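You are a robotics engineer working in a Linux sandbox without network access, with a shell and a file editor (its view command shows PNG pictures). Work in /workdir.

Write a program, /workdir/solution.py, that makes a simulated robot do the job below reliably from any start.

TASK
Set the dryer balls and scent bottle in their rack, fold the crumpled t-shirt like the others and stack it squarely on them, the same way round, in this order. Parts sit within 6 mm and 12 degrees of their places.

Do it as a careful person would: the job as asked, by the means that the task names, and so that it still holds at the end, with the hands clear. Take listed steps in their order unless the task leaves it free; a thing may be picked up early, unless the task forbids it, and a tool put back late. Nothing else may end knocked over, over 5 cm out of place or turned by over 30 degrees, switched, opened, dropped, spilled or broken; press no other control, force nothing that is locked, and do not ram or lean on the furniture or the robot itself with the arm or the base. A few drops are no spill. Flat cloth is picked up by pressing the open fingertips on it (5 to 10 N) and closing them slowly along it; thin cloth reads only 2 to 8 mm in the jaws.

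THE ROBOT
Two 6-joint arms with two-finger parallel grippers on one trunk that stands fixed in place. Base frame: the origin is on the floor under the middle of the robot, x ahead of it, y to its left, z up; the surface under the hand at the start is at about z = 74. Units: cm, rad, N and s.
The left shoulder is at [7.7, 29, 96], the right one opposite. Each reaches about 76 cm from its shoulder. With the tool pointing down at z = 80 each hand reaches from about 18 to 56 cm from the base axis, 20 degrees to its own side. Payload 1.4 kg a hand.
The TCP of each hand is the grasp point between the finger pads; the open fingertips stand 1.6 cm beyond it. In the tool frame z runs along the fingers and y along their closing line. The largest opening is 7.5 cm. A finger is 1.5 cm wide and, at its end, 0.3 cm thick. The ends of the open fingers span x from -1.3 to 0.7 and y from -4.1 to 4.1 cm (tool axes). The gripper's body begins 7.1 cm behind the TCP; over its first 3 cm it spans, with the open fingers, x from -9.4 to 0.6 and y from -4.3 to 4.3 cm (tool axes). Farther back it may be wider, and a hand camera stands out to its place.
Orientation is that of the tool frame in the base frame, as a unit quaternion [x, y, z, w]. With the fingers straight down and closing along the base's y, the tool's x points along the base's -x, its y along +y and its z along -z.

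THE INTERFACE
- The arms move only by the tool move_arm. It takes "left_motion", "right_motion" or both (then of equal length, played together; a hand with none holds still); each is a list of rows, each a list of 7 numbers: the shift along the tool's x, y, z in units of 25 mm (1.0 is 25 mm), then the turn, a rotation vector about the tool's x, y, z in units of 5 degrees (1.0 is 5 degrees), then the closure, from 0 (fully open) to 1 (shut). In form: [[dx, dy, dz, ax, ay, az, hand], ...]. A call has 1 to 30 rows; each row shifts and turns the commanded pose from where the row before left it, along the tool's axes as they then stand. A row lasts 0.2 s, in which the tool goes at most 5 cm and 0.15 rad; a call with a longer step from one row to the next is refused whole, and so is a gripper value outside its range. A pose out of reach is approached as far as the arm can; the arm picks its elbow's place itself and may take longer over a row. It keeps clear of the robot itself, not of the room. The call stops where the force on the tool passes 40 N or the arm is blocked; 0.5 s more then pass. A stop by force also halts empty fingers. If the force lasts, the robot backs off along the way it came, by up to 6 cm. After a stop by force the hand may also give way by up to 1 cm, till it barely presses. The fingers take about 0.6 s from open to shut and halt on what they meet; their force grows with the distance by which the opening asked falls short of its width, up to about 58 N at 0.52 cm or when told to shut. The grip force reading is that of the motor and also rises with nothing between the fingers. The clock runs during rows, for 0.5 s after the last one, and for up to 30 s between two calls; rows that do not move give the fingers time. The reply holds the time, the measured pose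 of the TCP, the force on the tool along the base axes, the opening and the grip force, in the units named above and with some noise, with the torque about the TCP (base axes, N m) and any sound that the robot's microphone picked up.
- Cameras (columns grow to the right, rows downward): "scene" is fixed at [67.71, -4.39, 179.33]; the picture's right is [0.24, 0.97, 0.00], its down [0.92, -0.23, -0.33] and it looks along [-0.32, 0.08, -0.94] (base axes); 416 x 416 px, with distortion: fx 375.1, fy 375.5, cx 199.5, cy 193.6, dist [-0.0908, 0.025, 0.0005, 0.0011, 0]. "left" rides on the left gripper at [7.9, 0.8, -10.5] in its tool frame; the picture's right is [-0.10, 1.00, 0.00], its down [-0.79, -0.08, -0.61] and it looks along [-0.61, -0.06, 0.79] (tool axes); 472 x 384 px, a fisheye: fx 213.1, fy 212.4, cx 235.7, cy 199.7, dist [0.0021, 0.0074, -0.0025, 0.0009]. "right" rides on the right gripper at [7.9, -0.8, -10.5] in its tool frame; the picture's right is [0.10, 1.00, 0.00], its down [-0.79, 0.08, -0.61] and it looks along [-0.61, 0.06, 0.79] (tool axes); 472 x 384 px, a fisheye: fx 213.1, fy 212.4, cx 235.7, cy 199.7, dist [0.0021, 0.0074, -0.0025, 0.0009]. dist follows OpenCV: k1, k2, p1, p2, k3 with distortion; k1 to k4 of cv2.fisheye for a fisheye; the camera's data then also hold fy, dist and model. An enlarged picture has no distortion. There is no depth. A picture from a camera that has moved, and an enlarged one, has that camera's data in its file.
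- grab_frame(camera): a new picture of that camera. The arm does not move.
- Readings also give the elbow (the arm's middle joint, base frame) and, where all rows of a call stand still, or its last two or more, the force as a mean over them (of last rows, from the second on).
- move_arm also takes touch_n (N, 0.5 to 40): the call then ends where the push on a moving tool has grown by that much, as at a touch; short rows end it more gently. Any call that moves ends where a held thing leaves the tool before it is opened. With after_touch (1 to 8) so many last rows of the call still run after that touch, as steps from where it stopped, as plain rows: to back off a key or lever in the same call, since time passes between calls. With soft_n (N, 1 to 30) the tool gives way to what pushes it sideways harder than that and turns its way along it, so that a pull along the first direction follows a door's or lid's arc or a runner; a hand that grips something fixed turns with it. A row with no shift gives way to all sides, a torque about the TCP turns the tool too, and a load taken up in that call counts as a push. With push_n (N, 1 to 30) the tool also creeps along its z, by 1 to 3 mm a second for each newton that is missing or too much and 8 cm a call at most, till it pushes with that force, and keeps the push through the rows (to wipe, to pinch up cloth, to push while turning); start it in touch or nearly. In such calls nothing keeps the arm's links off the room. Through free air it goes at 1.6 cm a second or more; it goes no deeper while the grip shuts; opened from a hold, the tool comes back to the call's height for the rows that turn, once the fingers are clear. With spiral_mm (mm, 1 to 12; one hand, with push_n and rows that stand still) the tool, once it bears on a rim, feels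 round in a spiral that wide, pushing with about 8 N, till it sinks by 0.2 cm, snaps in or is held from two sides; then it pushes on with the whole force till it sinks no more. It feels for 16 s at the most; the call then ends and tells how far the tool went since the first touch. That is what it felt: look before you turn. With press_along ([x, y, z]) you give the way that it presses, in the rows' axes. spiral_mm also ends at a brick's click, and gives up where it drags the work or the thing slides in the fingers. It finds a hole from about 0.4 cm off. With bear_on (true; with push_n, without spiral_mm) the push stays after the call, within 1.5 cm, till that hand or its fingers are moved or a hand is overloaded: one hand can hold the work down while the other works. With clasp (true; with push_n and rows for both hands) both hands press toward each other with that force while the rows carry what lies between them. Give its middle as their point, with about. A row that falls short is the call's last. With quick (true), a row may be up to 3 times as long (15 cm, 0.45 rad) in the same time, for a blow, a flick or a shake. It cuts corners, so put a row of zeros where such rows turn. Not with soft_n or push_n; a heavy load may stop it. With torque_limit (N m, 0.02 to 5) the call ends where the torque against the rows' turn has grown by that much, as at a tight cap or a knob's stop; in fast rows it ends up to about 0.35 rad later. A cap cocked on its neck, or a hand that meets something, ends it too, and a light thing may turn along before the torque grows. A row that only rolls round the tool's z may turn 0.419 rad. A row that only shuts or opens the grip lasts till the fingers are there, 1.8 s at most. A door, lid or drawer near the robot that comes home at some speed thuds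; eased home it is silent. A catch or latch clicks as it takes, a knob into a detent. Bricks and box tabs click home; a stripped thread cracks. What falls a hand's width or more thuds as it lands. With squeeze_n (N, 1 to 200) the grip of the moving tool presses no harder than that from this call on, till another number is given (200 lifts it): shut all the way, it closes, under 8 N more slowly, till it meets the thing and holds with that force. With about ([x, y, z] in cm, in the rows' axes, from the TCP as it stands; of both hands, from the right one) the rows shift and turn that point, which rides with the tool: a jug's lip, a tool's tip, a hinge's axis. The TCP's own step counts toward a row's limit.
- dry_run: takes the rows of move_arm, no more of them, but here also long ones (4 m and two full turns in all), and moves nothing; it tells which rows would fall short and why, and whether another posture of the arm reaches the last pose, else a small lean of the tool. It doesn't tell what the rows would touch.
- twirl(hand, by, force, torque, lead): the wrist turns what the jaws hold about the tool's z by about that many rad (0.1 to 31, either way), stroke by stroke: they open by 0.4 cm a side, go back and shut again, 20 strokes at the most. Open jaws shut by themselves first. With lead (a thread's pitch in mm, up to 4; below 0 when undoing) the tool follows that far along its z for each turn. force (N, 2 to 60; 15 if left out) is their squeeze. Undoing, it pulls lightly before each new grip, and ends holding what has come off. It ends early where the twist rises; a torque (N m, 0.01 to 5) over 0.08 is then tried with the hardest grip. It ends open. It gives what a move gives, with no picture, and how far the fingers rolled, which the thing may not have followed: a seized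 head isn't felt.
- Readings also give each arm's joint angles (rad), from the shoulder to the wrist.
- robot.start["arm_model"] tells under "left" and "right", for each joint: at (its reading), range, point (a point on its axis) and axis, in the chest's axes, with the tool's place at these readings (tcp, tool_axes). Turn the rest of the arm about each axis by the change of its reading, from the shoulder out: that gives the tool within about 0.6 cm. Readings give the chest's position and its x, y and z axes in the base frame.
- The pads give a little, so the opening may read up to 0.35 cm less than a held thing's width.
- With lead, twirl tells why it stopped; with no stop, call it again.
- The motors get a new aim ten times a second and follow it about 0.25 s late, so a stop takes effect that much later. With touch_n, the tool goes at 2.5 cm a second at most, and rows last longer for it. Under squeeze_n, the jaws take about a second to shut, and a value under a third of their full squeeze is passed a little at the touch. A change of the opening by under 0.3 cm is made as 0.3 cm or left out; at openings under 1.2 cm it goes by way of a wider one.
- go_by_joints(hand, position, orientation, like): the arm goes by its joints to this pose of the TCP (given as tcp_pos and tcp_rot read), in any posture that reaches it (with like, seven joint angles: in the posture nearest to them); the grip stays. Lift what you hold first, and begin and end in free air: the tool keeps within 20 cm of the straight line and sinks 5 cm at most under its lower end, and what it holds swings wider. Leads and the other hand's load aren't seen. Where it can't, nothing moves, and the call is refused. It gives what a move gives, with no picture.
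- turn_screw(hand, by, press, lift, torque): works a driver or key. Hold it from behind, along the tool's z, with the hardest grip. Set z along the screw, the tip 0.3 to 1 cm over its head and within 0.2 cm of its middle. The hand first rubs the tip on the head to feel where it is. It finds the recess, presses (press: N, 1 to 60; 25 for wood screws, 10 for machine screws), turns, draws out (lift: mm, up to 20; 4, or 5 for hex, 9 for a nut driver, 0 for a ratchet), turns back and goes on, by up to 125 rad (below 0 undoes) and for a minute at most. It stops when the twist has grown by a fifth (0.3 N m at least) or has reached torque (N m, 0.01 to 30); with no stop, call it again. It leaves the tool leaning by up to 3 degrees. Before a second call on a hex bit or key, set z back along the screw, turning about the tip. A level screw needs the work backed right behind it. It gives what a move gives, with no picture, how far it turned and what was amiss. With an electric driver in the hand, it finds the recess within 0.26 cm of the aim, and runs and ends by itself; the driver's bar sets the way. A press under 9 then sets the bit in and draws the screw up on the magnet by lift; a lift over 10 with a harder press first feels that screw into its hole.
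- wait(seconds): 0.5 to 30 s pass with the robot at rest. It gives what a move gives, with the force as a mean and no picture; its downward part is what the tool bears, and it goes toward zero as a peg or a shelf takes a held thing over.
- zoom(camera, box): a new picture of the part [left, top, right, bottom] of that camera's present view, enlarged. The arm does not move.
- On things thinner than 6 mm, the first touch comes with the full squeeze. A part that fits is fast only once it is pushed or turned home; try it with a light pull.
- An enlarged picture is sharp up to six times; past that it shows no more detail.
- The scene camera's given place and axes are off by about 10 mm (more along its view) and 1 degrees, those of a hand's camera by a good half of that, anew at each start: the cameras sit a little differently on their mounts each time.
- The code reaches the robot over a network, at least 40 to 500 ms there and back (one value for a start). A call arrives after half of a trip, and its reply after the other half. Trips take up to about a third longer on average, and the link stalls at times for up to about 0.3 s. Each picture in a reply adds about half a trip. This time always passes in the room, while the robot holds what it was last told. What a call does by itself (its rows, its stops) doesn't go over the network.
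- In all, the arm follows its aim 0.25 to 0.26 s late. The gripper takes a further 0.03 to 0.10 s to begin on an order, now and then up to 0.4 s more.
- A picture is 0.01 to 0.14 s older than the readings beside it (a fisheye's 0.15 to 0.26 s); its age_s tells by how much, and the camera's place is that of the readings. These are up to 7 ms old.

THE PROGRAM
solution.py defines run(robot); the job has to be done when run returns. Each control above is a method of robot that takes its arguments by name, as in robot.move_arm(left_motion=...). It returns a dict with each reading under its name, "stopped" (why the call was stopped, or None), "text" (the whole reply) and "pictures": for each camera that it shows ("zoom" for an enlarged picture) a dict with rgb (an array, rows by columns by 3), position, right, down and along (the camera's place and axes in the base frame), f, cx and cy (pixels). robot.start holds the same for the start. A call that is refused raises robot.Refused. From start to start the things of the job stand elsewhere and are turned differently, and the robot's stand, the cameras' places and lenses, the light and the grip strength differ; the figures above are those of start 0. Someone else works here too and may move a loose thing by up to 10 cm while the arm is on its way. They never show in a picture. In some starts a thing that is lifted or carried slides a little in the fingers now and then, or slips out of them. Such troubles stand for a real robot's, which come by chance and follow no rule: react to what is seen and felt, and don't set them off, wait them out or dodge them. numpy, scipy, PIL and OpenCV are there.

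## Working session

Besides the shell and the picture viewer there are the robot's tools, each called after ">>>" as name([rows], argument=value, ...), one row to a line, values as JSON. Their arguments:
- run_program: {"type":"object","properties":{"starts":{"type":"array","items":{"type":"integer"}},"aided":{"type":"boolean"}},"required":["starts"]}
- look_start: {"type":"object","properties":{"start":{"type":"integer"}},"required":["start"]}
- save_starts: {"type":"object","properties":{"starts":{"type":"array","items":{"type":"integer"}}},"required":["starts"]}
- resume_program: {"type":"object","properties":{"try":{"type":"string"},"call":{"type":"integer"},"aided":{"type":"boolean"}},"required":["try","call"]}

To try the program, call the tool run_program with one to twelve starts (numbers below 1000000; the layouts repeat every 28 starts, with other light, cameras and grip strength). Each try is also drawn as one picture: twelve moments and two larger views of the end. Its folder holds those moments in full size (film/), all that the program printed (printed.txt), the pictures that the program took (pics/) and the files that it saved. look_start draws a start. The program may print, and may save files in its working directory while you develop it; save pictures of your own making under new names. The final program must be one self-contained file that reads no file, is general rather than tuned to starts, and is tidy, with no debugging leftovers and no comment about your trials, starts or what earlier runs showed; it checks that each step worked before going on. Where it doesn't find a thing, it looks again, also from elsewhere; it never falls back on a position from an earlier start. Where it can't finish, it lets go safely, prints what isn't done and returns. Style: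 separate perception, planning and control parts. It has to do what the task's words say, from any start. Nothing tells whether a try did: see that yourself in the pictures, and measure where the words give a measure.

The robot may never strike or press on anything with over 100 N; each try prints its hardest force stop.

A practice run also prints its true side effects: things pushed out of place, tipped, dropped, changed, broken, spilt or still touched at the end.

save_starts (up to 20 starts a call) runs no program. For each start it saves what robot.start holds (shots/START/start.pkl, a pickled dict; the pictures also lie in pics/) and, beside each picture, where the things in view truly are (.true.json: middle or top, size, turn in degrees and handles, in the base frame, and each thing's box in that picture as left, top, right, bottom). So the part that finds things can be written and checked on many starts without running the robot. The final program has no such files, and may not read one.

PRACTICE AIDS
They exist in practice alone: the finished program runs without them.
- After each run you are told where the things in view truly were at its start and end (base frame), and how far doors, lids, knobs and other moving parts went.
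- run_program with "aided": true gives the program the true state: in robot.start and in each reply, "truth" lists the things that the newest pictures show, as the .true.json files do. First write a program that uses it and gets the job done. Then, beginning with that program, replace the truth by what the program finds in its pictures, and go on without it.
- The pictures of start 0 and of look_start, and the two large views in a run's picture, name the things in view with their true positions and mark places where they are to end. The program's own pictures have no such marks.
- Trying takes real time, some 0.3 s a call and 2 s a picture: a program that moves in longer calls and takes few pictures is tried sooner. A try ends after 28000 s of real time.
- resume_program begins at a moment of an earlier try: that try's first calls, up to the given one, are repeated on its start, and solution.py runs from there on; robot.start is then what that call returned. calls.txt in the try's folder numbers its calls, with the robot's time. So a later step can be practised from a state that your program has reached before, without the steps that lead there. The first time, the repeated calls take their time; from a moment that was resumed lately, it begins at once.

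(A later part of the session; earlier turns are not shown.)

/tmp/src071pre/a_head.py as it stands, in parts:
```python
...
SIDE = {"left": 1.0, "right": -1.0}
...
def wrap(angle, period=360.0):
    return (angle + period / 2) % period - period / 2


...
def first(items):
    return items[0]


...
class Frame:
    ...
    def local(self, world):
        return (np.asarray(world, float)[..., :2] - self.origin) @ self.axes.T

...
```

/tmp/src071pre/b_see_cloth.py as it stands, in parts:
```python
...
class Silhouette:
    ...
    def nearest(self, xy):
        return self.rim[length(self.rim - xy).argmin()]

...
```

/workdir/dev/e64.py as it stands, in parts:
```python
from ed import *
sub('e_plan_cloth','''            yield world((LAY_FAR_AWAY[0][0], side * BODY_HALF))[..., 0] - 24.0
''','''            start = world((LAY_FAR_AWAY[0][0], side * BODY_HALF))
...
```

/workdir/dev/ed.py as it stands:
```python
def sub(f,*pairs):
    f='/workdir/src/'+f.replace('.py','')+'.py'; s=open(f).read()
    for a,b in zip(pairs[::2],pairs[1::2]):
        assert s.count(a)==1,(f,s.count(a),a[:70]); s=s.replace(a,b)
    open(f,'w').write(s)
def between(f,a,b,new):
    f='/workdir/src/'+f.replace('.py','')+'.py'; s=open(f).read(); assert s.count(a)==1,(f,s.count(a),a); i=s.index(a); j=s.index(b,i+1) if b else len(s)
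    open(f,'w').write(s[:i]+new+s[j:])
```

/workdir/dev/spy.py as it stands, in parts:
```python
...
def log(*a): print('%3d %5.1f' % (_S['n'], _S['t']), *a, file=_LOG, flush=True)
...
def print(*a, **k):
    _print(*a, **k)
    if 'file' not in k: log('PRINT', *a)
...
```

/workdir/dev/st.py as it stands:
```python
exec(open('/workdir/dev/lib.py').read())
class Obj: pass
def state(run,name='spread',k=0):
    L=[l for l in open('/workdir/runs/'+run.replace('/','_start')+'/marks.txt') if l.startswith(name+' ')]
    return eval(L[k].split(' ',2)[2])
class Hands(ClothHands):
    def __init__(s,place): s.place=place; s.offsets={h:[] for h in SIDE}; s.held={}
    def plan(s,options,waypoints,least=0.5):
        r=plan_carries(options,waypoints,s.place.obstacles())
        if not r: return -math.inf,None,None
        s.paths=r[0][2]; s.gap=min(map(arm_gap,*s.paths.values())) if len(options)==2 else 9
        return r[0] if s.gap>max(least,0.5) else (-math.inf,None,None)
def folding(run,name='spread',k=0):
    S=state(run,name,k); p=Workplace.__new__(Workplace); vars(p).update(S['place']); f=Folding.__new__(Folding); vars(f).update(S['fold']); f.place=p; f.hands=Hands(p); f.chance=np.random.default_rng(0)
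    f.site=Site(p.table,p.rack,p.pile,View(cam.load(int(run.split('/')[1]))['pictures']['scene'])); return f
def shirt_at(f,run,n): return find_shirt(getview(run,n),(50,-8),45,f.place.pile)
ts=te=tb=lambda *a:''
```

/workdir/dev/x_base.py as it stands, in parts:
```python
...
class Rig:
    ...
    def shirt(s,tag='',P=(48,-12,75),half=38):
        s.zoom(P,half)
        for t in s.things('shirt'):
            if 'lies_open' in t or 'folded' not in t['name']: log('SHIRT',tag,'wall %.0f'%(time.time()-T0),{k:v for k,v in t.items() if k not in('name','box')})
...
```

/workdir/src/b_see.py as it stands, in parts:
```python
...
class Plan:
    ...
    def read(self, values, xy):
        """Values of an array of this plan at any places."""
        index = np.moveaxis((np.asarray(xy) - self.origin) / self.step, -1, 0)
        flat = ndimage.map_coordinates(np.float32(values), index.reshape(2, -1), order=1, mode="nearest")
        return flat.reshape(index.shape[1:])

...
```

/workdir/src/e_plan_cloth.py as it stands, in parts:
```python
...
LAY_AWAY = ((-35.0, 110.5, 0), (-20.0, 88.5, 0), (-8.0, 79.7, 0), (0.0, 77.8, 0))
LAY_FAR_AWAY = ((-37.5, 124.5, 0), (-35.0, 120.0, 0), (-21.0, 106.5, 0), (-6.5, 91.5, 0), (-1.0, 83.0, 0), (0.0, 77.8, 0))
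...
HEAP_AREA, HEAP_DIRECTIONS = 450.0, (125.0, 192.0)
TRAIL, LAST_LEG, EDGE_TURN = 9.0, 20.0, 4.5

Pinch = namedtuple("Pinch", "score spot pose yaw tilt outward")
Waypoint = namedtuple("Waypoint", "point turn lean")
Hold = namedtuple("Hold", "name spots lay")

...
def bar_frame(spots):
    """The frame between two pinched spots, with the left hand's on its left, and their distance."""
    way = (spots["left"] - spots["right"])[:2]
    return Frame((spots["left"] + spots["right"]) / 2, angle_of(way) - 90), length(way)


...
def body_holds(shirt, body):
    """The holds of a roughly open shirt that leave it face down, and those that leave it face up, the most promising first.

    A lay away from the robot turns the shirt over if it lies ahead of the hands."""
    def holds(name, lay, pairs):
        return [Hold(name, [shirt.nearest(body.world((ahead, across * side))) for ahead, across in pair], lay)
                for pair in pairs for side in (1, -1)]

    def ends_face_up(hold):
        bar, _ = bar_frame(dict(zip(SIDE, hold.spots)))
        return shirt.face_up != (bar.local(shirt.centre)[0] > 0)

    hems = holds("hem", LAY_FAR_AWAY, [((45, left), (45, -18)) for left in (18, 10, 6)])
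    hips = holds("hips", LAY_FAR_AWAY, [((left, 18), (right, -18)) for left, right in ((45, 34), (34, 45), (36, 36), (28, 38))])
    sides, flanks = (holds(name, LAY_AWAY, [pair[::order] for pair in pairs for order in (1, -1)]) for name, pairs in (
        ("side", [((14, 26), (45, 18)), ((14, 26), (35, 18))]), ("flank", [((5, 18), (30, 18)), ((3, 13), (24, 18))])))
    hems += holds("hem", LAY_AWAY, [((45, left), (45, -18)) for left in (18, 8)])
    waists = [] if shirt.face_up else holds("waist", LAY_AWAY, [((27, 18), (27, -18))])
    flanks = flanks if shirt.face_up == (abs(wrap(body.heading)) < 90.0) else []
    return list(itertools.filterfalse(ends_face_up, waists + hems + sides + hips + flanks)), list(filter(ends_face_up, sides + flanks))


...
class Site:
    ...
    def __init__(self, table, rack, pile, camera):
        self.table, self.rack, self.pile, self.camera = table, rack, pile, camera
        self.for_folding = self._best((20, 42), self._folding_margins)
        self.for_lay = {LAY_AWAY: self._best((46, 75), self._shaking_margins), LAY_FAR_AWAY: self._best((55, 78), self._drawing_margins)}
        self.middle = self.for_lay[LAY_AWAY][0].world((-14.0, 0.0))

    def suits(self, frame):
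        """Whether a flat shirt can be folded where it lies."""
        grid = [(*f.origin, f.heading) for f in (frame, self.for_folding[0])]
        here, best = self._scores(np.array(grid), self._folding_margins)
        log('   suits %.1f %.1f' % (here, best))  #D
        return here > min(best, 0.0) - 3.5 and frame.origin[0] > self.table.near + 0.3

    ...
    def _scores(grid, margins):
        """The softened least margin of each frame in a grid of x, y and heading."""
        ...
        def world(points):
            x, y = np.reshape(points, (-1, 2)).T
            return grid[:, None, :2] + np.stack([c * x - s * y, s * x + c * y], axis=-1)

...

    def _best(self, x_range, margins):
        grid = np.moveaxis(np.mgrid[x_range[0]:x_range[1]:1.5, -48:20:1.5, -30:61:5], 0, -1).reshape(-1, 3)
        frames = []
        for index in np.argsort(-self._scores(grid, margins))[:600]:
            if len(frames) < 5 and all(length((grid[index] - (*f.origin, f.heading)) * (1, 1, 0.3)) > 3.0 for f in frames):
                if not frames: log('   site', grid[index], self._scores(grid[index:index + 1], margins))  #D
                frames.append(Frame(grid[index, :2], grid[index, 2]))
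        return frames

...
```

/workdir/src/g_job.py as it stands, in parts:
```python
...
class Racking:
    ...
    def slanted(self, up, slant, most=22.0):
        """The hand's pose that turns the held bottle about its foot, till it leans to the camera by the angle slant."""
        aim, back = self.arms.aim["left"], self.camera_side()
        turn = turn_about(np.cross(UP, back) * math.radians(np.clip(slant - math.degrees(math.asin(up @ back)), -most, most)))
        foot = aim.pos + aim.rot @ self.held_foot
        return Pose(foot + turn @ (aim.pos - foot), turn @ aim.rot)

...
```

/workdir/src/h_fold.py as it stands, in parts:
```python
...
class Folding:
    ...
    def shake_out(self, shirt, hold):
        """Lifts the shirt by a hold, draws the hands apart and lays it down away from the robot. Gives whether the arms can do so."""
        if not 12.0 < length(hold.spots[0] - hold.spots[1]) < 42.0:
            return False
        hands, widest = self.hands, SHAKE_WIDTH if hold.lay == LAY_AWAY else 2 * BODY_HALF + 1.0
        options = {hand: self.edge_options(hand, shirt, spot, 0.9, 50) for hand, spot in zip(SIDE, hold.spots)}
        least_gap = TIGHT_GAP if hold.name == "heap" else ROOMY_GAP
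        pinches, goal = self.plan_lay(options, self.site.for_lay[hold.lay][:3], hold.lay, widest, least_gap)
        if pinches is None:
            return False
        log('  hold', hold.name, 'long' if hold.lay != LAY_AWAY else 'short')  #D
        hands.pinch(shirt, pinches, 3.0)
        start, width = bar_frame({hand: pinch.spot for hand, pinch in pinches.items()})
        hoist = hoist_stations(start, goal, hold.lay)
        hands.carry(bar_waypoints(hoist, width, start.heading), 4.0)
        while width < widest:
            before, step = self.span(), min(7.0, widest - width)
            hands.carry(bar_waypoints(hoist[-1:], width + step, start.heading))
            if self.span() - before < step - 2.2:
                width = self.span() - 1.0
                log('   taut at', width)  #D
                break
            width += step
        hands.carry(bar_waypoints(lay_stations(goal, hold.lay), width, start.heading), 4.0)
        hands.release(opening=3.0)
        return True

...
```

```bash
cd /workdir; cat src/f_control.py; cat src/c_eyes.py; sed -n 1,150p src/g_job.py
```

```text
# ----------------------------------------------------------------------------------------------
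# Control
# ----------------------------------------------------------------------------------------------

FULL_OPENING = 7.5


class Arms:
    """Moves the hands. The rows of move_arm are relative, so it keeps track of the commanded poses."""

    def __init__(self, robot):
        self.robot, self.reading = robot, robot.start
        self.aim = {hand: self.pose(hand) for hand in SIDE}
        self.closure = {hand: 0.0 for hand in SIDE}
        self.unsure = set(SIDE)

    def pose(self, hand):
        return Pose(np.array(self.reading[hand + "_tcp_pos"]), Rotation.from_quat(self.reading[hand + "_tcp_rot"]).as_matrix())

    def opening(self, hand):
        return self.reading[hand + "_opening"]

    def load(self, hand):
        """The upward push on the hand, in N."""
        return self.reading[hand + "_ft_force"][2]

    def lag(self, hand):
        """How far the hand stays above its commanded height."""
        return self.pose(hand).pos[2] - self.aim[hand].pos[2]

    def _motions(self, rows):
        return {hand + "_motion": [[*map(float, row), self.closure[hand]] for row in rows[hand]] for hand in rows}

    def keep_apart(self, paths, margin):
        """Whether the robot lets the two hands follow these paths together, even if each strays by margin toward the other."""
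        steps = [dict(self.aim)]
        for leg in passage(self.aim, {hand: path[0] for hand, path in paths.items()}):
            steps += [{**steps[-1], **dict(zip(leg, row))} for row in list(zip(*leg.values()))[2:-1]]
        steps += [dict(zip(SIDE, drawn_together(left, right, margin))) for left, right in zip(paths["left"], paths["right"])]
        reply = self.robot.dry_run(**self._motions({hand: rows_between([step[hand] for step in steps])[:30] for hand in SIDE}))
        if "other arm" in reply["text"]: log('   dry', '%.1f' % min(map(arm_gap, *paths.values())), reply["text"][:100])  #D
        return "other arm" not in reply["text"]

    def _send(self, rows, **options):
        try:
            self.reading = self.robot.move_arm(**self._motions(rows), **options)
        except self.robot.Refused as refusal:
            raise Trouble(f"a move was refused ({refusal})") from refusal
        if self.reading["stopped"]:
            log('   !! STOP', self.reading["stopped"], {h: self.pose(h).pos for h in rows})  #D
            self.aim.update({hand: self.pose(hand) for hand in rows})
            self.unsure.update(rows)

    def _short_row(self):
        """The number of the row that fell short of its pose in the last call, or None."""
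        notes = [value for name, value in self.reading.items() if "out of reach" in name]
        if notes: log('   !! SHORT', {k: v for k, v in self.reading.items() if "out of reach" in k}, {h: self.pose(h).pos for h in SIDE})  #D
        return min((int(number) for note in notes for number in re.findall(r"\d+", note)[:1]), default=None)

    def _off_stand(self, hand, pose):
        return shifted(pose, (np.clip(finger_overlap(pose, FULL_OPENING * (1 - self.closure[hand])), 0.0, 1.5), 0.0, 0.0))

    def move(self, paths, step=4.5):
        """Leads the hands along their paths, in step with each other. A stiff joint may block an arm; it then starts anew."""
        tracks, hitches = weave(self.aim, paths, step), 0
        while min(map(len, tracks.values())) > 1:
            parts = {hand: [self.aim[hand]] + [self._off_stand(hand, pose) for pose in track[1:31]] for hand, track in tracks.items()}
            self._send({hand: rows_between(part) for hand, part in parts.items()})
            stop = self.reading["stopped"]
            if stop and ("blocked" not in stop or hitches == 2):
                raise Trouble("the arm was " + stop.split(";")[0])
            if stop:
                if all(length(self.aim[hand].pos - paths[hand][-1].pos) < 1.5 for hand in paths):
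                    return
                row, hitches = int(re.findall(r"\d+", stop)[0]), hitches + 1
                tracks = weave(self.aim, {hand: track[row:] for hand, track in tracks.items()}, step)
                continue
            short = self._short_row()
            self.aim.update({hand: part[min(short or 30, len(part) - 1)] for hand, part in parts.items()})
            if short:
                self.unsure.update(parts)
                raise Trouble("the arm fell short of a pose")
            tracks = {hand: track[30:] for hand, track in tracks.items()}

    def shift(self, shifts, step=3.0):
        self.move({hand: [shifted(self.aim[hand], shift)] for hand, shift in shifts.items()}, step)

    def travel(self, goals, height=SAFE_Z):
        for paths in passage(self.aim, goals, height):
            self.move(paths)

    def settle(self, places, tolerance=0.3, tries=3, axes=(1, 1, 1)):
        """Moves the command on till the soft arms have truly brought their TCPs to the places."""
        for _ in range(tries):
            errors = {hand: (place - self.pose(hand).pos) * axes for hand, place in places.items()}
            errors = {hand: error for hand, error in errors.items() if length(error) > tolerance}
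            if errors:
                self.shift({hand: error * min(1.0, 4.0 / length(error)) for hand, error in errors.items()})

    def press(self, hands, height, most):
        """Lowers the hands, which have just come down to about this height over the table, till they bear on it, by most N or so.

        A far arm is softer, so it takes longer steps, and its hand would slide outward."""
        stretches = {hand: stretch(hand, self.aim[hand].pos) for hand in hands}
        self.shift({hand: at(np.interp(far, (45.0, 66.0), (0.0, -0.8)) * unit(bearing(hand, self.aim[hand].pos)),
                             np.interp(far, (36.0, 48.0), (0.35, -0.3)) - height) for hand, far in stretches.items()}, 0.6)
        full = {hand: np.interp(far, (30.0, 40.0, 54.0), (0.5, 0.7, 1.1)) for hand, far in stretches.items()}
        steps = dict(full)
        story = {hand: ['%.1f/%.0f' % (self.lag(hand), self.load(hand))] for hand in hands}  #D
        for _ in range(7):
            before = {hand: self.pose(hand).pos[2] for hand in steps}
            self.shift({hand: -step * UP for hand, step in steps.items()}, 1.2)
            sinks = {hand: before[hand] - self.pose(hand).pos[2] > 0.45 * step for hand, step in steps.items()}
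            for hand in steps: story[hand].append('%.1f/%.0f%s' % (self.lag(hand), self.load(hand), 's' * int(sinks[hand])))  #D
            lacks = {hand: max(1.55 * full[hand] - self.lag(hand), 0.5 * sinks[hand]) for hand in steps
                     if self.load(hand) < most + 3.0 * sinks[hand]}
            steps = {hand: np.clip(lack, 0.3, full[hand]) for hand, lack in lacks.items() if lack > 0.15}
            if not steps:
                break
        log('   press', {h: 'r%.0f ' % stretches[h] + ' '.join(story[h]) for h in hands})  #D

    def plan_opening(self, hands, opening):
        """Has the fingers go to this opening with the next move."""
        self.closure.update({hand: round(1 - opening / FULL_OPENING, 3) for hand in hands})

    def set_opening(self, hands, opening, **options):
        self.plan_opening(hands, opening)
        self._send({hand: np.zeros((1, 6)) for hand in hands}, **options)

    def shut(self, hands, force):
        """A stop by force halts the fingers and eases the push, so they are then shut once more."""
        self.set_opening(hands, 0.0, squeeze_n=force)
        if self.reading["stopped"]:
            self.set_opening(hands, 0.0, squeeze_n=force)

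    def let_go_gently(self):
        """Lowers whatever a hand holds till it touches something, and opens."""
        for hand in SIDE:
            if self.closure[hand] == 1:
                for _ in range(4):
                    track = [raised(self.aim[hand], -1.2 * row) for row in range(11)]
                    self.aim[hand] = track[-1]
                    self._send({hand: rows_between(track)}, touch_n=15.0)
                    if self.reading["stopped"] or self._short_row():
                        break
                self.set_opening([hand], self.opening(hand) + 2.0)

    def park(self, hands=tuple(SIDE)):
        """Takes the hands out of the way and out of the scene camera's view: together, or else one after the other."""
        for group in (hands, *([hand] for hand in hands)):
            away = {hand: park_pose(hand) for hand in group if length(self.aim[hand].pos - park_pose(hand).pos) > 0.5}
            try:
                if away:
                    self.travel(away)
            except Trouble as trouble:
                print(f"Clearing the table: {trouble}.")
        low = {hand: (SAFE_Z + 5.0 - self.aim[hand].pos[2]) * UP for hand in self.unsure & set(hands) if self.aim[hand].pos[2] < SAFE_Z + 4.0}
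        if low:
            with contextlib.suppress(Trouble):
                self.shift(low)
        for hand in self.unsure & set(hands):
            pose = park_pose(hand)
            try:
                self.reading = self.robot.go_by_joints(hand=hand, position=pose.pos.tolist(),
                                                       orientation=Rotation.from_matrix(pose.rot).as_quat().tolist(),
                                                       like=list(self.reading[hand + "_joint angles"]))
            except self.robot.Refused as refusal:
                print(f"Clearing the table: {refusal}.")
            else:
                self.aim[hand] = pose
                self.unsure.discard(hand)


class Eyes:
    """Takes the pictures and corrects them for the cameras' errors."""

    def __init__(self, robot, arms):
        self.robot, self.arms = robot, arms
        self.offset = np.zeros(3)
        self.scene_camera = View(robot.start["pictures"]["scene"])
        self.wood = {name: wood_tone(View(robot.start["pictures"][name])) for name in ("scene", *SIDE)}
        self.mount_errors = {hand: [] for hand in SIDE}
        for hand in SIDE:
            self._gauge_mount(hand, View(robot.start["pictures"][hand]))

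    def _gauge_mount(self, hand, view):
        """Takes one more measure of where a hand's camera sits, unless it is beyond belief."""
        error = mount_error(view, self.arms.pose(hand))
        if length(error) < 2.6:
            self.mount_errors[hand].append(error)

    def _arm_screens(self, hands):
        return [ball for hand in hands for ball in zip(*arm_balls(hand, self.arms.pose(hand)))]

    def _scene_view(self, picture):
        view = View(picture, self.wood["scene"])
        view.position += self.offset
        view.screens = self._arm_screens(SIDE)
        keep(view, self.wood['scene'])  #D
        return view

    def scene(self):
        return self._scene_view(self.robot.grab_frame(camera="scene")["pictures"]["scene"])

    def zoom(self, centre, half):
        """The scene camera's enlarged view of a round patch of the table."""
        rim = at(np.array([unit(a) for a in range(0, 360, 30)]) * half + centre[:2], TABLE_Z + 2) - self.offset
        pixels, most = self.scene_camera.pixels(rim), min(self.scene_camera.lit.shape) - 1
        side = int(min(np.ptp(pixels, axis=0).max(), most))
        left, top = np.clip((pixels.min(axis=0) + pixels.max(axis=0) - side) / 2, 0, most - side).astype(int).tolist()
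        return self._scene_view(self.robot.zoom(camera="scene", box=[left, top, left + side, top + side])["pictures"]["zoom"])

    def hand(self, hand):
        time.sleep(PICTURE_LAG)
        view = View(self.robot.grab_frame(camera=hand)["pictures"][hand], self.wood[hand])
        tool, opening = self.arms.pose(hand), self.arms.opening(hand)
        if opening > 7.4 and len(self.mount_errors[hand]) < 7:
            self._gauge_mount(hand, view)
        view.position += tool.rot @ np.median(self.mount_errors[hand] or [np.zeros(3)], axis=0)
        view.tool, view.opening, view.screens = tool, opening, self._arm_screens([OTHER[hand]])
        keep(view, self.wood[hand])  #D
        return view


# ----------------------------------------------------------------------------------------------
# The job
# ----------------------------------------------------------------------------------------------

HOVER = 7.0
BALL_FORCE, BOTTLE_FORCE = 20.0, 50.0


class Workplace:
    """The robot, and what is known about the things on its table."""

    def __init__(self, robot):
        self.arms = Arms(robot)
        self.eyes = Eyes(robot, self.arms)
        self.table = self.rack = self.bottle = self.pile = None
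        self.balls, self.filled, self.bottle_seated = [], np.zeros(len(SEATS), bool), False
        self.bottle_axis, self.bottle_handled = UP, False
        self.cloth, self.false_bottles, self.false_balls = np.zeros((0, 2)), [], []

    def window(self):
        """Middle and half size of the table's top."""
        near, far, right, left = self.table
        return np.array([near + far, right + left]) / 2, np.array([far - near, left - right]) / 2 + 2

    def views(self):
        """Views of the table: first from the scene camera, then from the hands, from one place after the other."""
        self.arms.park()
        yield self.eyes.scene()
        middle = min(self.window()[0][0], 50.0)
        for y in (25.0, 0.0, -25.0, -50.0):
            yield self.eyes.zoom(np.array([middle, y]), 32.0)
        for hand, sides in (("right", (-50.0, -15.0, -70.0)), ("left", (10.0, 40.0))):
            for y in sides:
                self.arms.park([OTHER[hand]])
                try:
                    self.arms.travel({hand: lookout(hand, (middle, max(y, self.table.left - 108.0), TABLE_Z), 25.0)})
                except Trouble:
                    continue
                yield self.eyes.hand(hand)
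            self.arms.park()

    def find_table_and_rack(self):
        """Finds both, and tunes the scene camera to the left arm by a close look at the rack."""
        self.arms.park()
        self.table = find_table(self.eyes.scene())
        for view in self.views():
            rack, _ = find_rack(view, *self.window(), range(0, 360, 3), 0.3)
            self.arms.park()
            view = self.eyes.zoom(rack.origin, 23.0)
            rack, _ = find_rack(view, rack.origin, 8.0, range(0, 360, 2))
            log('rack', rack.origin, rack.heading, _)  #D
            rack, middle, match = choose_rack(view, rack_twins(rack, reversed_too=True))
            if match < 0.45:
                continue
            self.arms.travel({"left": lookout("left", at(rack.origin, RACK_Z))})
            view = self.eyes.hand("left")
            close, _ = find_rack(view, rack.origin, 6.0, rack.heading + np.arange(-8, 9, 2))
            guesses = [*rack_twins(Frame(close.origin, rack.heading)), rack]
            seen, turn, match = max((fit_rack(view, guess, filled_seats(view, guess), (0.0, 0.0)) for guess in guesses), key=last)
            way = (seen - view.tool.pos) @ turn
            log('rack close', view.tool.pos + way, '%.2f' % match, 'scene', middle, tr('rack', view.tool.pos + way))  #D
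            if match > 0.5:
                self.rack = Frame(view.tool.pos + way, rack.heading)
                self.eyes.offset += at(self.rack.origin, RACK_Z) - middle
                self.arms.park()
                self.table = find_table(self.eyes.scene())
                return
        raise Trouble("the rack was not found")

    def look_at_rack(self):
        """Finds the rack anew, with the arms out of the way. Gives the view."""
        self.arms.park()
        view = self.eyes.zoom(self.rack.origin, 27.0)
        rack, _ = find_rack(view, self.rack.origin, 13.0, self.rack.heading + np.arange(-60, 61, 1.5))
        if length(rack.world(SEATS) - self.rack.world(SEATS)).max() > 2.0:
            log('   rack jumped', self.rack.origin, rack.origin, rack.heading - self.rack.heading)  #D
            rack = first(choose_rack(view, [*rack_twins(rack), self.rack]))
        self.rack = rack
        self.filled = filled_seats(view, self.rack)
        return view

    def socket(self):
        """The place of the seated bottle's foot."""
        return at(self.rack.world(SOCKET), RACK_Z - SOCKET_DEPTH)

    def look_at_socket(self):
        """How much it looks like the bottle standing at its socket and like it lying near, and its cap's offset or None."""
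        scene = self.look_at_rack()
        socket = self.socket()
        close = self.eyes.zoom(socket, 11.0)
        outline = last(fit_bottle(close, socket, 0.25)) + 0.1
        standing = max([outline, *map(first, upright_bottles(close, socket, 2.5, floor=socket[2]))])
        lying = max([0.0, *map(first, fallen_bottles(close, socket, 9.0, RACK_Z))])
        log('   cap offset', cap_offset(scene, self.rack, self.filled), '%.2f %.2f' % (standing, lying), tb())  #D
        return standing, lying, cap_offset(scene, self.rack, self.filled)

    def look_for_balls(self):
        self.balls = []
        for view in self.views():
            if not self.balls:
                plan = Plan(view, *self.window(), TABLE_Z + 2, 0.5)
                self.cloth = plan.xy[::3, ::3][cloth_mask(plan)[::3, ::3]] if not view.fisheye else self.cloth
            known = [*at(np.reshape(self.balls, (-1, 2)), BALL_Z), *at(self.rack.world(SEATS[self.filled]), SEATED_BALL_Z)]
            self.balls += [ball for ball in find_balls(view, self.table, *self.window())
                           if all(view.miss(at(ball, BALL_Z), other) > (4.5 if view.fisheye else 3.3) for other in known)
                           and sum(length(ball - other) < 2.0 for other in self.false_balls) < 3]
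            if len(self.balls) + self.filled.sum() >= len(SEATS):
                return

    def look_for_bottle(self):
        def free(xy):
            clear = on_table(self.table, xy, -1.0) & (xy[..., 1] < self.table.left - 2) & (self.rack.distance(xy, RACK_SIZE) > 0.5)
            for ball in self.balls:
                clear &= length(xy - ball) > 3.0
            return clear

        self.bottle = None
        for view in self.views():
            found = []
            for foot, _ in find_bottle(view, *self.window(), free):
                found += upright_bottles(view if view.fisheye else self.eyes.zoom(foot, 8.0), foot, 3.0, free)
            for foot, axis, _ in find_fallen_bottle(view, *self.window()) * self.bottle_handled:
                middle = foot + BOTTLE_HEIGHT / 2 * axis
                if on_table(self.table, middle[:2], -1.0):
                    floor = RACK_Z if self.rack.distance(middle, RACK_SIZE) < 0 else TABLE_Z
                    found += fallen_bottles(view if view.fisheye else self.eyes.zoom(middle, 9.0), middle, 7.0, floor)
            found = [(score - 0.2 * sum(length(foot - other) < 2.0 for other in self.false_bottles), foot, up) for score, foot, up in found]
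            log('bottle candidates', [(round(m, 2), p[:2].round().tolist(), u[2]) for m, p, u in sorted(found, key=first)[::-1][:3]])  #D
            if found and max(found, key=first)[0] > 0.72:
                _, self.bottle, self.bottle_axis = max(found, key=first)
                return

    def look_at_pile(self, distance=20.0):
        """Finds the pile from above, in the readings of the right arm. Gives whether it is there."""
        self.arms.park(["left"])
        self.arms.travel({"right": lookout("right", at(self.pile.origin, PILE_Z), distance)})
        view = self.eyes.hand("right")
        pile, likeness = find_duck(view, self.pile.origin, 14.0, PILE_Z)
        if likeness < 0.6:
            return False
        for _ in range(2):
            middle, turn, match = fit_pile(view, pile, (0.0, 0.0), (1.5, 1.5, 1.0, 0.07, 0.07, 0.1))
            pile = Frame(middle, pile.heading + angle_of(turn[:, 0]))
        self.pile = Frame(view.tool.pos + (middle - view.tool.pos) @ turn, pile.heading)
        log('pile', self.pile.origin, '%.1f match %.2f %.2f' % (self.pile.heading, likeness, match), tp(self.pile))  #D
        return match > 0.7

    def overlook_pile(self):
        """The right hand's view of the pile from high above."""
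        self.arms.travel({"right": overlook("right", at(self.pile.origin, PILE_Z))})
```

```bash
cd /workdir/dev; python judge2.py 072/1003 072/1007 072/1011 072/1005; sed -n 150,200p ../src/g_job.py
```

```text
        self.arms.travel({"right": overlook("right", at(self.pile.origin, PILE_Z))})
        return self.eyes.hand("right")

    def find_pile(self):
        for view in self.views():
            middle, half = self.window()
            self.pile, likeness = find_duck(view, middle - (0.0, 15.0), half + (0.0, 15.0), PILE_Z)
            if likeness > 0.7 and self.look_at_pile():
                return
        raise Trouble("the pile of folded shirts was not found")

    def look_at_shirt(self):
        """The shirt's silhouette, with the arms out of the way."""
        best = None
        for view in self.views():
            shirt = find_shirt(view, *self.window(), self.pile)
            if shirt and not view.fisheye:
                reach = length(shirt.rim - shirt.centre).max() + 3.0
                shirt = find_shirt(self.eyes.zoom(shirt.centre, reach), shirt.centre, reach + 3.0, self.pile)
            if shirt and shirt.whole:
                return shirt
            best = max(best, shirt, key=lambda found: found.area if found else 0.0)
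        if best is None:
            raise Trouble("the shirt was not found")
        return best

    def obstacles(self, but=None):
        """All that stands on the table, but for the thing at one place."""
        top = np.moveaxis(np.mgrid[-5.6:5.7:1.6, -11.2:11.3:1.6], 0, -1)
        things = [posts(self.balls, BALL_Z + BALL_RADIUS, BALL_RADIUS),
                  posts(self.rack.world(SEATS[self.filled]), SEATED_BALL_Z + BALL_RADIUS, BALL_RADIUS)]
        if self.bottle is not None:
            height = self.bottle[2] + max(BOTTLE_HEIGHT * self.bottle_axis[2], BOTTLE_RADIUS) + 0.5
            line = self.bottle[:2] + np.outer((0.0, 3.0, 6.0), self.bottle_axis[:2])
            things += [posts(line, height, BOTTLE_RADIUS + 0.6)] * (but is not self.bottle)
        things = np.vstack(things)
        if but is not None:
            things = things[length(things[:, :2] - but[:2]) > 1.0]
        if self.pile is not None:
            things = np.vstack([things, posts(self.pile.world(spaced(FOLDED_OUTLINE, 1.6)[0] * 0.9), PILE_Z, 1.0)])
        return np.vstack([things, posts(self.rack.world(top), RACK_Z - 0.8, 1.0), self.heap()])

    def heap(self):
        """The crumpled shirt as obstacles."""
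        return posts(self.cloth, TABLE_Z + 3.5, 0.6)


class Racking:
    """Sets the balls and the bottle in the rack."""

    def __init__(self, place):
```

View /workdir/view/a.png

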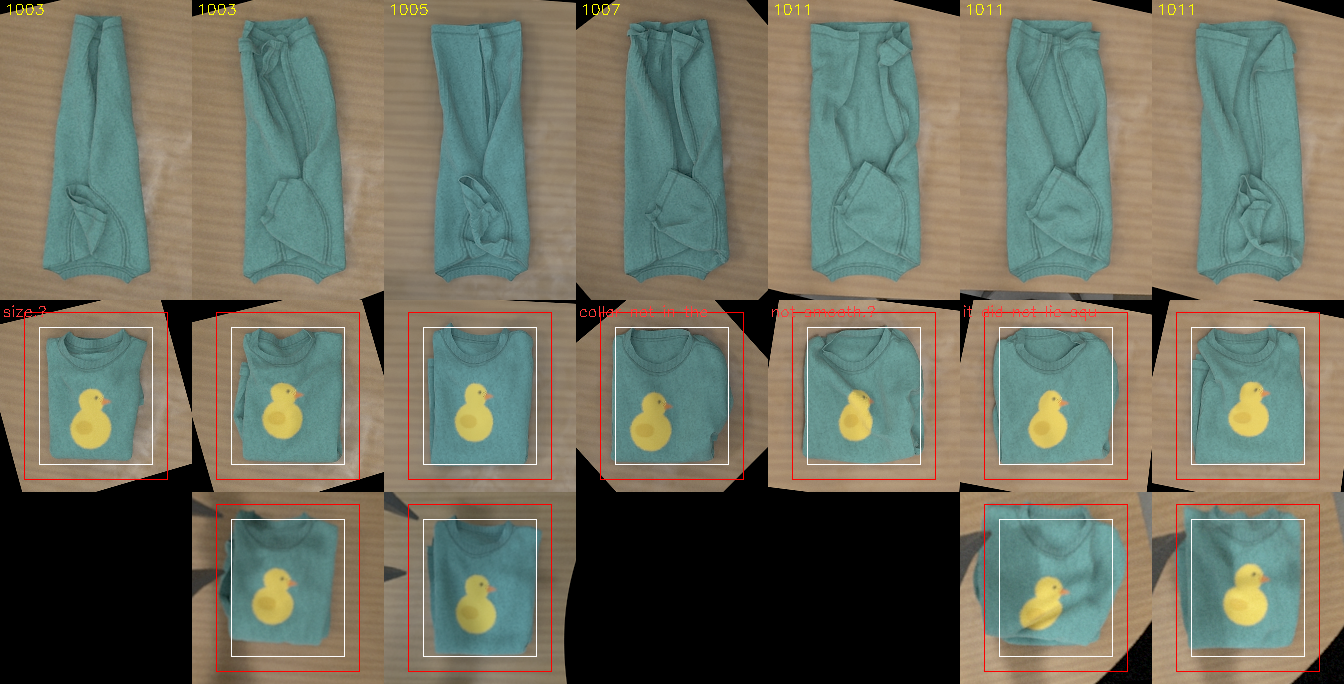

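```bash
cd /workdir; cat dev/t51b.py; for s in 1004 1007 1008 1011; do echo == $s; grep -E "^[0-9]+ +[0-9.]+ (shirt \[|  hold|   site|  reversal|pile|rack close|   taut)" runs/072_start$s/log.txt | awk '/shirt \[/{k++; line=k-1" "$0; show=0; m=$0; sub(/.*body \[[^]]*\] /,"",m); split(m,a," "); if (a[2]<1.36) {show=1; print line}; next} /site|pile|rack close/{if(!seen[$3]++ || /site/)print; next} show{print "      "$0}' | cut -c1-150; done
```

```text
exec(open('/workdir/dev/st.py').read())
import sys
from multiprocessing import Pool
class Got(Exception): pass
K=dict(a.split(":") for a in sys.argv[1:])
def job(r):
    f=folding(r); f.mishaps=3; out=[r+' long site %s %.0f'%(f.site.for_lay[LAY_FAR_AWAY][0].origin,f.site.for_lay[LAY_FAR_AWAY][0].heading)]
    def pinch(shirt,p,*a): raise Got({h:(q.spot[:2].round().tolist(),q.tilt) for h,q in p.items()})
    f.hands.pinch=pinch
    for k,l in enumerate(looks(r)):
        if k not in map(int,K[r].split(",")): continue
        shirt=shirt_at(f,r,int(l.split()[0]))
        if shirt is None: continue
        collar,body=find_neck(shirt); lays=[]; t=time.time(); fr=collar or body
        try: f.lay_anew(shirt,collar,body,lays,False); g=None
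        except Got as e: g=e.args[0]
        except Trouble as e: g=e
        out.append('  %2d area %4.0f %s %s %s -> %s %s %.0fs'%(k,shirt.area,'C' if collar else 'B' if body else '-','%4.0f'%wrap(fr.heading) if fr else '    ','up' if shirt.face_up else 'dn',lays,g,time.time()-t))
    return '\n'.join(out)
with Pool(2) as p:
    for o in p.imap(job,K): print(o)
== 1004
164 264.7 pile [ 44.5 -45.2] 19.4 match 0.85 1.00 
165 264.7    site [26.  0.  0.] [1.3]
165 264.7    site [65.5  0.   0. ] [3.8]
165 264.7    site [70.  0.  0.] [2.]
3 236 395.6 shirt [59.7  0.5] area 1032 collar [73.7 10.2] 183 0.32 body [62.  20.2] 267 1.31 False 
      237 395.6   hold side short
4 256 431.7 shirt [53.2 -2.1] area 1118 collar [46.3 16. ] 296 0.09 body [56.1 18.1] 268 1.12 True 
      257 431.7   hold side short
6 294 510.3 shirt [47.6  2.1] area 1334 collar [25.5 -0.4] 6 0.07 body [25.6  0.1] 5 0.50 False 
== 1007
168 244.2 pile [ 45.2 -53.3] 5.5 match 0.91 1.00 
169 244.2    site [ 33.5 -34.5  60. ] [-0.2]
169 244.2    site [ 64. -12.   0.] [1.4]
169 244.2    site [70. -9.  5.] [1.2]
1 215 304.2 shirt [ 49.1 -14.9] area 1203 collar [39.1  3.1] 303 0.07 body [38.8  2.7] -58 1.08 False 
2 233 343.0 shirt [46.9 -8.4] area 1413 collar [ 25.3 -12.1] 12 0.10 body [ 25.5 -11.6] 9 0.39 False 
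7 510 745.6 shirt [ 57.2 -10.6] area 1007 collar [75.2 -7. ] 185 0.42 body [ 36.8 -13.2] 367 1.23 False 
      511 745.6   hold waist short
      524 768.1    taut at 30.12775289030675
17 798 1216.2 shirt [ 55.7 -10.1] area 1164 collar [ 36.1 -12.3] 12 0.19 body [ 35.8 -12.8] 7 0.52 True 
      799 1216.2   hold flank short
      821 1252.8    taut at 27.833074757992772
18 827 1264.9 shirt [51.8 -9.9] area 1017 collar [ 50.9 -28.7] 79 0.17 body [ 51.1 -29.6] 87 1.26 False 
19 933 1322.8 shirt [ 52.7 -12.9] area 1096 collar [ 51.2 -33.1] 85 0.16 body [52.3  7.6] 269 1.13 False 
      934 1322.8   hold side short
20 953 1359.4 shirt [ 52.6 -13.8] area 1166 collar [ 67.4 -22.6] 171 0.34 body [ 51.2 -35.9] 86 0.96 True 
      954 1359.4   hold side short
21 972 1403.1 shirt [ 52.  -12.5] area 1219 collar [ 67.8 -14.5] 170 0.30 body [ 51.4 -34.7] 86 0.73 False 
      972 1403.1   reversal
23 1004 1465.6 shirt [57.6 -6.9] area 1176 collar [75.6  2.1] 173 0.25 body [77.7  4.5] 209 1.02 False 
      1005 1465.6   hold side short
24 1022 1500.5 shirt [ 50.4 -11.5] area 1353 collar [44.6  9.7] 287 0.13 body [47.1 10. ] 277 0.46 True 
      1023 1500.5   hold side short
25 1056 1550.5 shirt [ 50.2 -11.5] area 1361 collar [44.6  9.8] 286 0.12 body [47.2 10. ] 276 0.50 True 
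      1057 1550.5   hold flank short
      1069 1573.8    taut at 23.19417491876919
26 1075 1585.8 shirt [ 52.  -10.5] area 1191 collar [58.9 10. ] 253 0.16 body [57.9 10.6] 257 0.93 False 
      1076 1585.8   hold flank short
      1088 1608.4    taut at 23.797237749394586
31 1213 1823.7 shirt [ 57.4 -13.2] area 1027 collar [ 38.4 -10.4] 345 0.36 body [ 38.4 -18.2] 12 1.17 False 
      1214 1823.7   hold waist short
      1226 1845.5    taut at 29.846515200262086
34 1291 1953.8 shirt [67.3 -9.6] area 794 collar [57.8  4.4] 315 0.31 body [119.6 -16.1] 181 0.71 False 
      1292 1953.8   hold corners long
== 1008
170 217.3 pile [ 55.9 -54.5] -0.7 match 0.95 1.00 
171 217.3    site [27.5 -4.5  5. ] [0.4]
171 217.3    site [65.5 -6.   5. ] [3.]
171 217.3    site [71.5 -4.5  5. ] [1.1]
37 1273 1885.7 shirt [59.7 -7.2] area 1128 collar [47.8  5.9] 345 0.38 body [62.  13.9] 266 1.33 True 
      1274 1885.7   hold side short
      1285 1905.6    taut at 23.675068388962977
38 1291 1916.5 shirt [52.  -6.8] area 1048 collar [ 57.1 -25.4] 101 0.10 body [ 57.8 -25.8] 103 1.20 False 
      1292 1916.5   hold side short
39 1311 1950.5 shirt [52.3 -9.7] area 1150 collar [ 60.  -29.7] 104 0.21 body [ 57.  -29.4] 98 0.91 True 
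      1316 1950.5   hold hem long
== 1011
193 266.1 pile [ 61.  -54.5] 342.7 match 0.90 1.00 
194 266.1    site [32.  -4.5  5. ] [-3.1]
194 266.1    site [ 65.5 -10.5   5. ] [2.6]
194 266.1    site [73.  -4.5  5. ] [-1.7]
1 225 310.9 shirt [ 51.3 -13.5] area 1159 collar [41.1  4.4] 302 0.06 body [41.   4.2] -59 1.30 False 
2 253 354.9 shirt [53.4 -3.3] area 1380 collar [31.8 -4.6] 4 0.11 body [31.8 -3.6] 2 0.69 False 
3 270 390.3 shirt [53.2 -2.4] area 1424 collar [31.4 -4.6] 7 0.09 body [31.6 -3.6] 364 0.48 False 
6 412 597.9 shirt [59.4 -4.6] area 1343 collar [80.8 -9.2] 185 0.28 body [37.7 -6.4] 364 0.70 False 
      413 597.9   hold waist short
8 449 664.6 shirt [51.8 -2.2] area 1335 collar [32.2 -5. ] 7 0.17 body [32.2 -4.6] 6 0.64 False 
9 467 699.9 shirt [52.6 -2.5] area 1447 collar [31.1 -4.3] 7 0.12 body [31.4 -3.2] 362 0.41 False 
21 874 1346.4 shirt [59.4 -4.5] area 1028 collar [40.4 -1. ] 7 0.31 body [39.2 -3.1] 358 1.23 True 
      879 1346.4   hold flank short
      893 1376.6    taut at 21.223235588005636
25 993 1524.8 shirt [58.  -6.2] area 1026 collar [38.7 -7.2] 7 0.19 body [38.  -7.2] 6 1.27 True 
      1017 1524.8   hold flank short
26 1023 1541.8 shirt [58.  -6.2] area 1026 collar [38.7 -7.2] 6 0.21 body [38.  -7.2] 6 1.28 True 
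      1060 1541.8   hold flank short
      1090 1588.4    taut at 24.887721027545087
30 1152 1701.2 shirt [ 51.9 -13.1] area 1289 collar [43.1  6.3] 296 0.14 body [46.7  7.9] 284 0.50 True 
      1213 1701.2   hold side short
31 1232 1758.8 shirt [ 52.9 -12.9] area 1343 collar [42.9  5.4] 294 0.13 body [43.8  6.2] 293 0.52 False 
32 1250 1798.0 shirt [54.5 -2.1] area 1390 collar [32.9 -4.4] 8 0.12 body [32.9 -4.2] 6 0.48 False 
```

```bash
cd /workdir; cat dev/st.py; cat > dev/t98.py <<'EOF'
exec(open('/workdir/dev/st.py').read())
for r in ['072/%d'%s for s in (1000,1002,1004,1005,1007,1008,1009,1011)]:
    f=folding(r); S=f.site; out=[]
    for h in (-45,-35,-25,0,25,35,45):
        grid=np.moveaxis(np.mgrid[46:75:1.5,-48:20:1.5,h:h+1:5],0,-1).reshape(-1,3); sc=S._scores(grid,S._shaking_margins); k=sc.argmax()
        out.append('%3d: (%2.0f,%3.0f) %4.1f'%(h,*grid[k,:2],sc[k]))
    print(r,'rack',S.rack.origin.round(),'pile',S.pile.origin.round(),np.round(S.table)); print('    ',' | '.join(out))
EOF
time python dev/t98.py
```

```text
exec(open('/workdir/dev/lib.py').read())
class Obj: pass
def state(run,name='spread',k=0):
    L=[l for l in open('/workdir/runs/'+run.replace('/','_start')+'/marks.txt') if l.startswith(name+' ')]
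    return eval(L[k].split(' ',2)[2])
class Hands(ClothHands):
    def __init__(s,place): s.place=place; s.offsets={h:[] for h in SIDE}; s.held={}
    def plan(s,options,waypoints,least=0.5):
        r=plan_carries(options,waypoints,s.place.obstacles())
        if not r: return -math.inf,None,None
        s.paths=r[0][2]; s.gap=min(map(arm_gap,*s.paths.values())) if len(options)==2 else 9
        return r[0] if s.gap>max(least,0.5) else (-math.inf,None,None)
def folding(run,name='spread',k=0):
    S=state(run,name,k); p=Workplace.__new__(Workplace); vars(p).update(S['place']); f=Folding.__new__(Folding); vars(f).update(S['fold']); f.place=p; f.hands=Hands(p); f.chance=np.random.default_rng(0)
    f.site=Site(p.table,p.rack,p.pile,View(cam.load(int(run.split('/')[1]))['pictures']['scene'])); return f
def shirt_at(f,run,n): return find_shirt(getview(run,n),(50,-8),45,f.place.pile)
ts=te=tb=lambda *a:''Traceback (most recent call last):
  File "/workdir/dev/t98.py", line 3, in <module>
    f=folding(r); S=f.site; out=[]
  File "<string>", line 15, in folding
  File "/workdir/dev/cam.py", line 24, in load
    def load(i): return pickle.load(open(f'/workdir/shots/{i}/start.pkl','rb'))
                                    ~~~~^^^^^^^^^^^^^^^^^^^^^^^^^^^^^^^^^^^^^^
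FileNotFoundError: [Errno 2] No such file or directory: '/workdir/shots/1000/start.pkl'

real	0m1.128s
user	0m1.010s
sys	0m0.166s
```

```bash
cd /workdir; sed -i "s|View(cam.load(int(run.split('/')\[1\]))\['pictures'\]\['scene'\])|View(cam.load(int(run.split('/')[1])%28)['pictures']['scene'])|" dev/st.py; time python dev/t98.py
```

```text
072/1000 rack [42. 15.] pile [ 44. -64.] [ 15.  75. -83.  38.]
     -45: (60, 12) -5.6 | -35: (61,  9) -5.2 | -25: (62,-14) -3.8 |   0: (64,-16)  1.2 |  25: (64,-14) -1.1 |  35: (62,-14) -2.4 |  45: (61,-14) -3.0
072/1002 rack [34. 35.] pile [ 43. -36.] [ 16.  76. -64.  57.]
     -45: (61,  6) -3.2 | -35: (62,  6) -2.6 | -25: (64,  4) -1.2 |   0: (66,  3)  3.6 |  25: (64,  2) -1.5 |  35: (62,  2) -2.9 |  45: (60,  2) -3.9
072/1004 rack [34. 37.] pile [ 45. -45.] [ 16.  76. -58.  52.]
     -45: (61,  9) -3.2 | -35: (62,  4) -2.6 | -25: (64,  6) -1.2 |   0: (66,  0)  3.8 |  25: (66, -9) -1.1 |  35: (62, -4) -2.4 |  45: (61, -3) -3.3
072/1005 rack [56. 33.] pile [ 45. -48.] [ 21.  81. -56.  52.]
     -45: (60,  0) -4.2 | -35: (64,  0) -3.9 | -25: (62, -9) -2.7 |   0: (66, -8)  3.1 |  25: (66, -8) -0.8 |  35: (64, -9) -2.0 |  45: (61, -8) -2.6
072/1007 rack [49. 25.] pile [ 45. -53.] [ 17.  76. -61.  47.]
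     -45: (60, 15) -5.1 | -35: (62,  4) -4.5 | -25: (62, -9) -3.0 |   0: (64,-14)  1.9 |  25: (66,-10) -0.9 |  35: (62,-10) -2.2 |  45: (61,-10) -2.8
072/1008 rack [43. 33.] pile [ 56. -54.] [ 24.  84. -64.  46.]
     -45: (60, -8) -4.8 | -35: (62, -4) -3.6 | -25: (64, -3) -1.7 |   0: (66, -8)  3.1 |  25: (66,-12) -0.5 |  35: (64,-12) -1.8 |  45: (61,-12) -2.4
072/1009 rack [59. 29.] pile [ 52. -48.] [ 30.  90. -58.  47.]
     -45: (60, -6) -4.6 | -35: (62, -6) -3.9 | -25: (64, -6) -2.3 |   0: (66, -8)  2.9 |  25: (66, -6) -0.8 |  35: (64, -8) -2.2 |  45: (61, -6) -2.7
072/1011 rack [47. 28.] pile [ 61. -54.] [ 30.  90. -50.  47.]
     -45: (60, -8) -4.9 | -35: (62, -4) -3.7 | -25: (64, -9) -3.2 |   0: (66,-10)  2.3 |  25: (66,-10) -0.6 |  35: (64,-10) -1.9 |  45: (61, -9) -2.5
real	0m7.506s
user	0m6.855s
sys	0m0.783s
```

```bash
cd /workdir; cp -r src /tmp/src072; cat > /tmp/e.py <<'EOF'
import sys; sys.path.insert(0,'/workdir/dev')
from ed import *
sub('e_plan_cloth','''Hold = namedtuple("Hold", "name spots lay")''','''Hold = namedtuple("Hold", "name spots lay turn", defaults=[0])''',
'''TRAIL, LAST_LEG, EDGE_TURN = 9.0, 20.0, 4.5
''','''TRAIL, LAST_LEG, EDGE_TURN = 9.0, 20.0, 4.5
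LAY_HEADINGS, SLANTS = range(-30, 61, 5), (32, 24)
''')
between('e_plan_cloth','''    A lay away from the robot turns the shirt over if it lies ahead of the hands."""''','''    hems = holds("hem", LAY_FAR_AWAY''','''    A lay away from the robot turns the shirt over if it lies ahead of the hands. The shoulders are best taken from a shirt
    that lies face down with its collar toward the robot, or face up with its collar away; a slanted lay turns it that way."""
    def hold(name, lay, pair):
        spots = [shirt.nearest(body.world(spot)) for spot in pair]
        bar, _ = bar_frame(dict(zip(SIDE, spots)))
        heading, flips = body.heading - bar.heading, bar.local(shirt.centre)[0] > 0
        face_up = shirt.face_up != flips
        turn = wrap(180.0 * face_up - (180.0 - heading if flips else heading))
        return face_up, Hold(name, spots, lay, int(np.sign(turn)) * (50.0 < abs(turn) < 130.0))

    def holds(name, lay, pairs):
        return [hold(name, lay, np.array(pair) * (1, side)) for pair in pairs for side in (1, -1)]

''')
sub('e_plan_cloth','''    return list(itertools.filterfalse(ends_face_up, waists + hems + sides + hips + flanks)), list(filter(ends_face_up, sides + flanks))''',
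'''    return ([hold for face_up, hold in waists + hems + sides + hips + flanks if not face_up],
            [hold for face_up, hold in sides + flanks if face_up])''',
'''        self.middle = self.for_lay''','''        self.slanted = {turn: [self._best((55, 70), self._shaking_margins, [turn * slant])[0] for slant in SLANTS] for turn in (1, -1)}
        self.middle = self.for_lay''',
'''    def suits(self, frame):''','''    def goals(self, hold):
        """The frames in which the lay by a hold may end, the best first."""
        return self.slanted.get(hold.turn, []) * (hold.lay == LAY_AWAY) + self.for_lay[hold.lay][:3]

    def suits(self, frame):''',
'''    def _best(self, x_range, margins):
        grid = np.moveaxis(np.mgrid[x_range[0]:x_range[1]:1.5, -48:20:1.5, -30:61:5], 0, -1).reshape(-1, 3)''',
'''    def _best(self, x_range, margins, headings=LAY_HEADINGS):
        grid = np.array(list(itertools.product(np.arange(*x_range, 1.5), np.arange(-48.0, 20.0, 1.5), headings)))''')
sub('h_fold','''self.site.for_lay[hold.lay][:3], hold.lay''','''self.site.goals(hold), hold.lay''',
'''        log('  hold', hold.name, 'long' if hold.lay != LAY_AWAY else 'short')  #D''','''        log('  hold', hold.name, 'long' if hold.lay != LAY_AWAY else 'short', hold.turn, goal.origin, goal.heading)  #D''')
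EOF
python /tmp/e.py; sed -i 's/^class Got(Exception): pass/class Got(Exception): pass\nLOG=[]\nlog=lambda *a: LOG.append(" ".join(map(str,a))) if str(a[0]).startswith("  hold") else None/; s/lays,g,time.time()-t))/lays,g,time.time()-t)+" ".join(LOG)); LOG.clear()/' dev/t51b.py; time python dev/t51b.py 072/1007:17,18,19,20,21,24,25,26 072/1008:37,38,39 072/1004:3,4 072/1011:21,30
```

```text
072/1007 long site [70. -9.] 5
  17 area  782 -      dn -> [] {'right': ([48.0, 9.0], 24)} 1s
  18 area 1017 C   80 dn -> [] {'left': ([40.0, -24.0], 41), 'right': ([60.0, -27.0], 31)} 5s
  19 area 1096 C   85 dn -> ['side'] {'left': ([64.0, 1.0], 41), 'right': ([66.0, -23.0], 41)} 3s  hold side short -1 [ 65.5 -13.5] 5.0
  20 area 1166 B   85 up -> ['hem'] {'left': ([65.0, 4.0], 41), 'right': ([41.0, 5.0], -38)} 1s  hold hem long 0 [70. -9.] 5.0
  21 area 1219 B   86 dn -> ['side'] {'left': ([40.0, 5.0], -12), 'right': ([34.0, -20.0], 0)} 3s  hold side short 1 [ 64. -12.] 32.0
  24 area 1354 C  -73 up -> ['side'] {'left': ([32.0, -9.0], 12), 'right': ([37.0, -33.0], -12)} 7s  hold side short 1 [ 64. -12.] 32.0
  25 area 1360 C  -74 up -> ['side'] {'left': ([30.0, -11.0], 24), 'right': ([41.0, -32.0], -24)} 2s  hold side short 1 [ 64. -12.] 32.0
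  26 area 1190 C -107 dn -> ['side'] {'left': ([35.0, 1.0], -12), 'right': ([35.0, -27.0], 0)} 5s  hold side short -1 [64. -9.] -24.0
072/1008 long site [71.5 -4.5] 5
  37 area  762 -      dn -> ['corners'] {'left': ([53.0, 11.0], 12), 'right': ([45.0, -2.0], 38)} 3s  hold corners long 0 [71.5 -4.5] 5.0
  38 area 1048 C  101 dn -> ['side'] {'left': ([34.0, 6.0], -24), 'right': ([37.0, -14.0], -24)} 4s  hold side short 1 [ 64. -12.] 32.0
  39 area 1149 C  104 up -> ['hem'] {'left': ([67.0, 9.0], 41), 'right': ([39.0, 5.0], 31)} 3s  hold hem long 0 [70.  -1.5] 5.0
072/1004 long site [70.  0.] 0
   3 area 1034 B  -93 dn -> ['side'] {'left': ([41.0, 7.0], -12), 'right': ([48.0, -11.0], 31)} 3s  hold side short -1 [64.  6.] -32.0
   4 area 1118 C  -64 up -> ['side'] {'left': ([34.0, -7.0], 12), 'right': ([53.0, -19.0], 12)} 2s  hold side short 1 [64. -6.] 32.0
072/1011 long site [73.  -4.5] 5
  21 area 1028 B   -1 up -> ['flank'] {'left': ([64.0, 10.0], 38), 'right': ([43.0, 6.0], 38)} 5s  hold flank short -1 [64. -9.] -24.0
  30 area 1288 C  -64 up -> ['side'] {'left': ([37.0, -14.0], 31), 'right': ([46.0, -35.0], -12)} 6s  hold side short 1 [64. -9.] 32.0
real	0m34.628s
user	1m6.630s
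sys	0m0.508s
```

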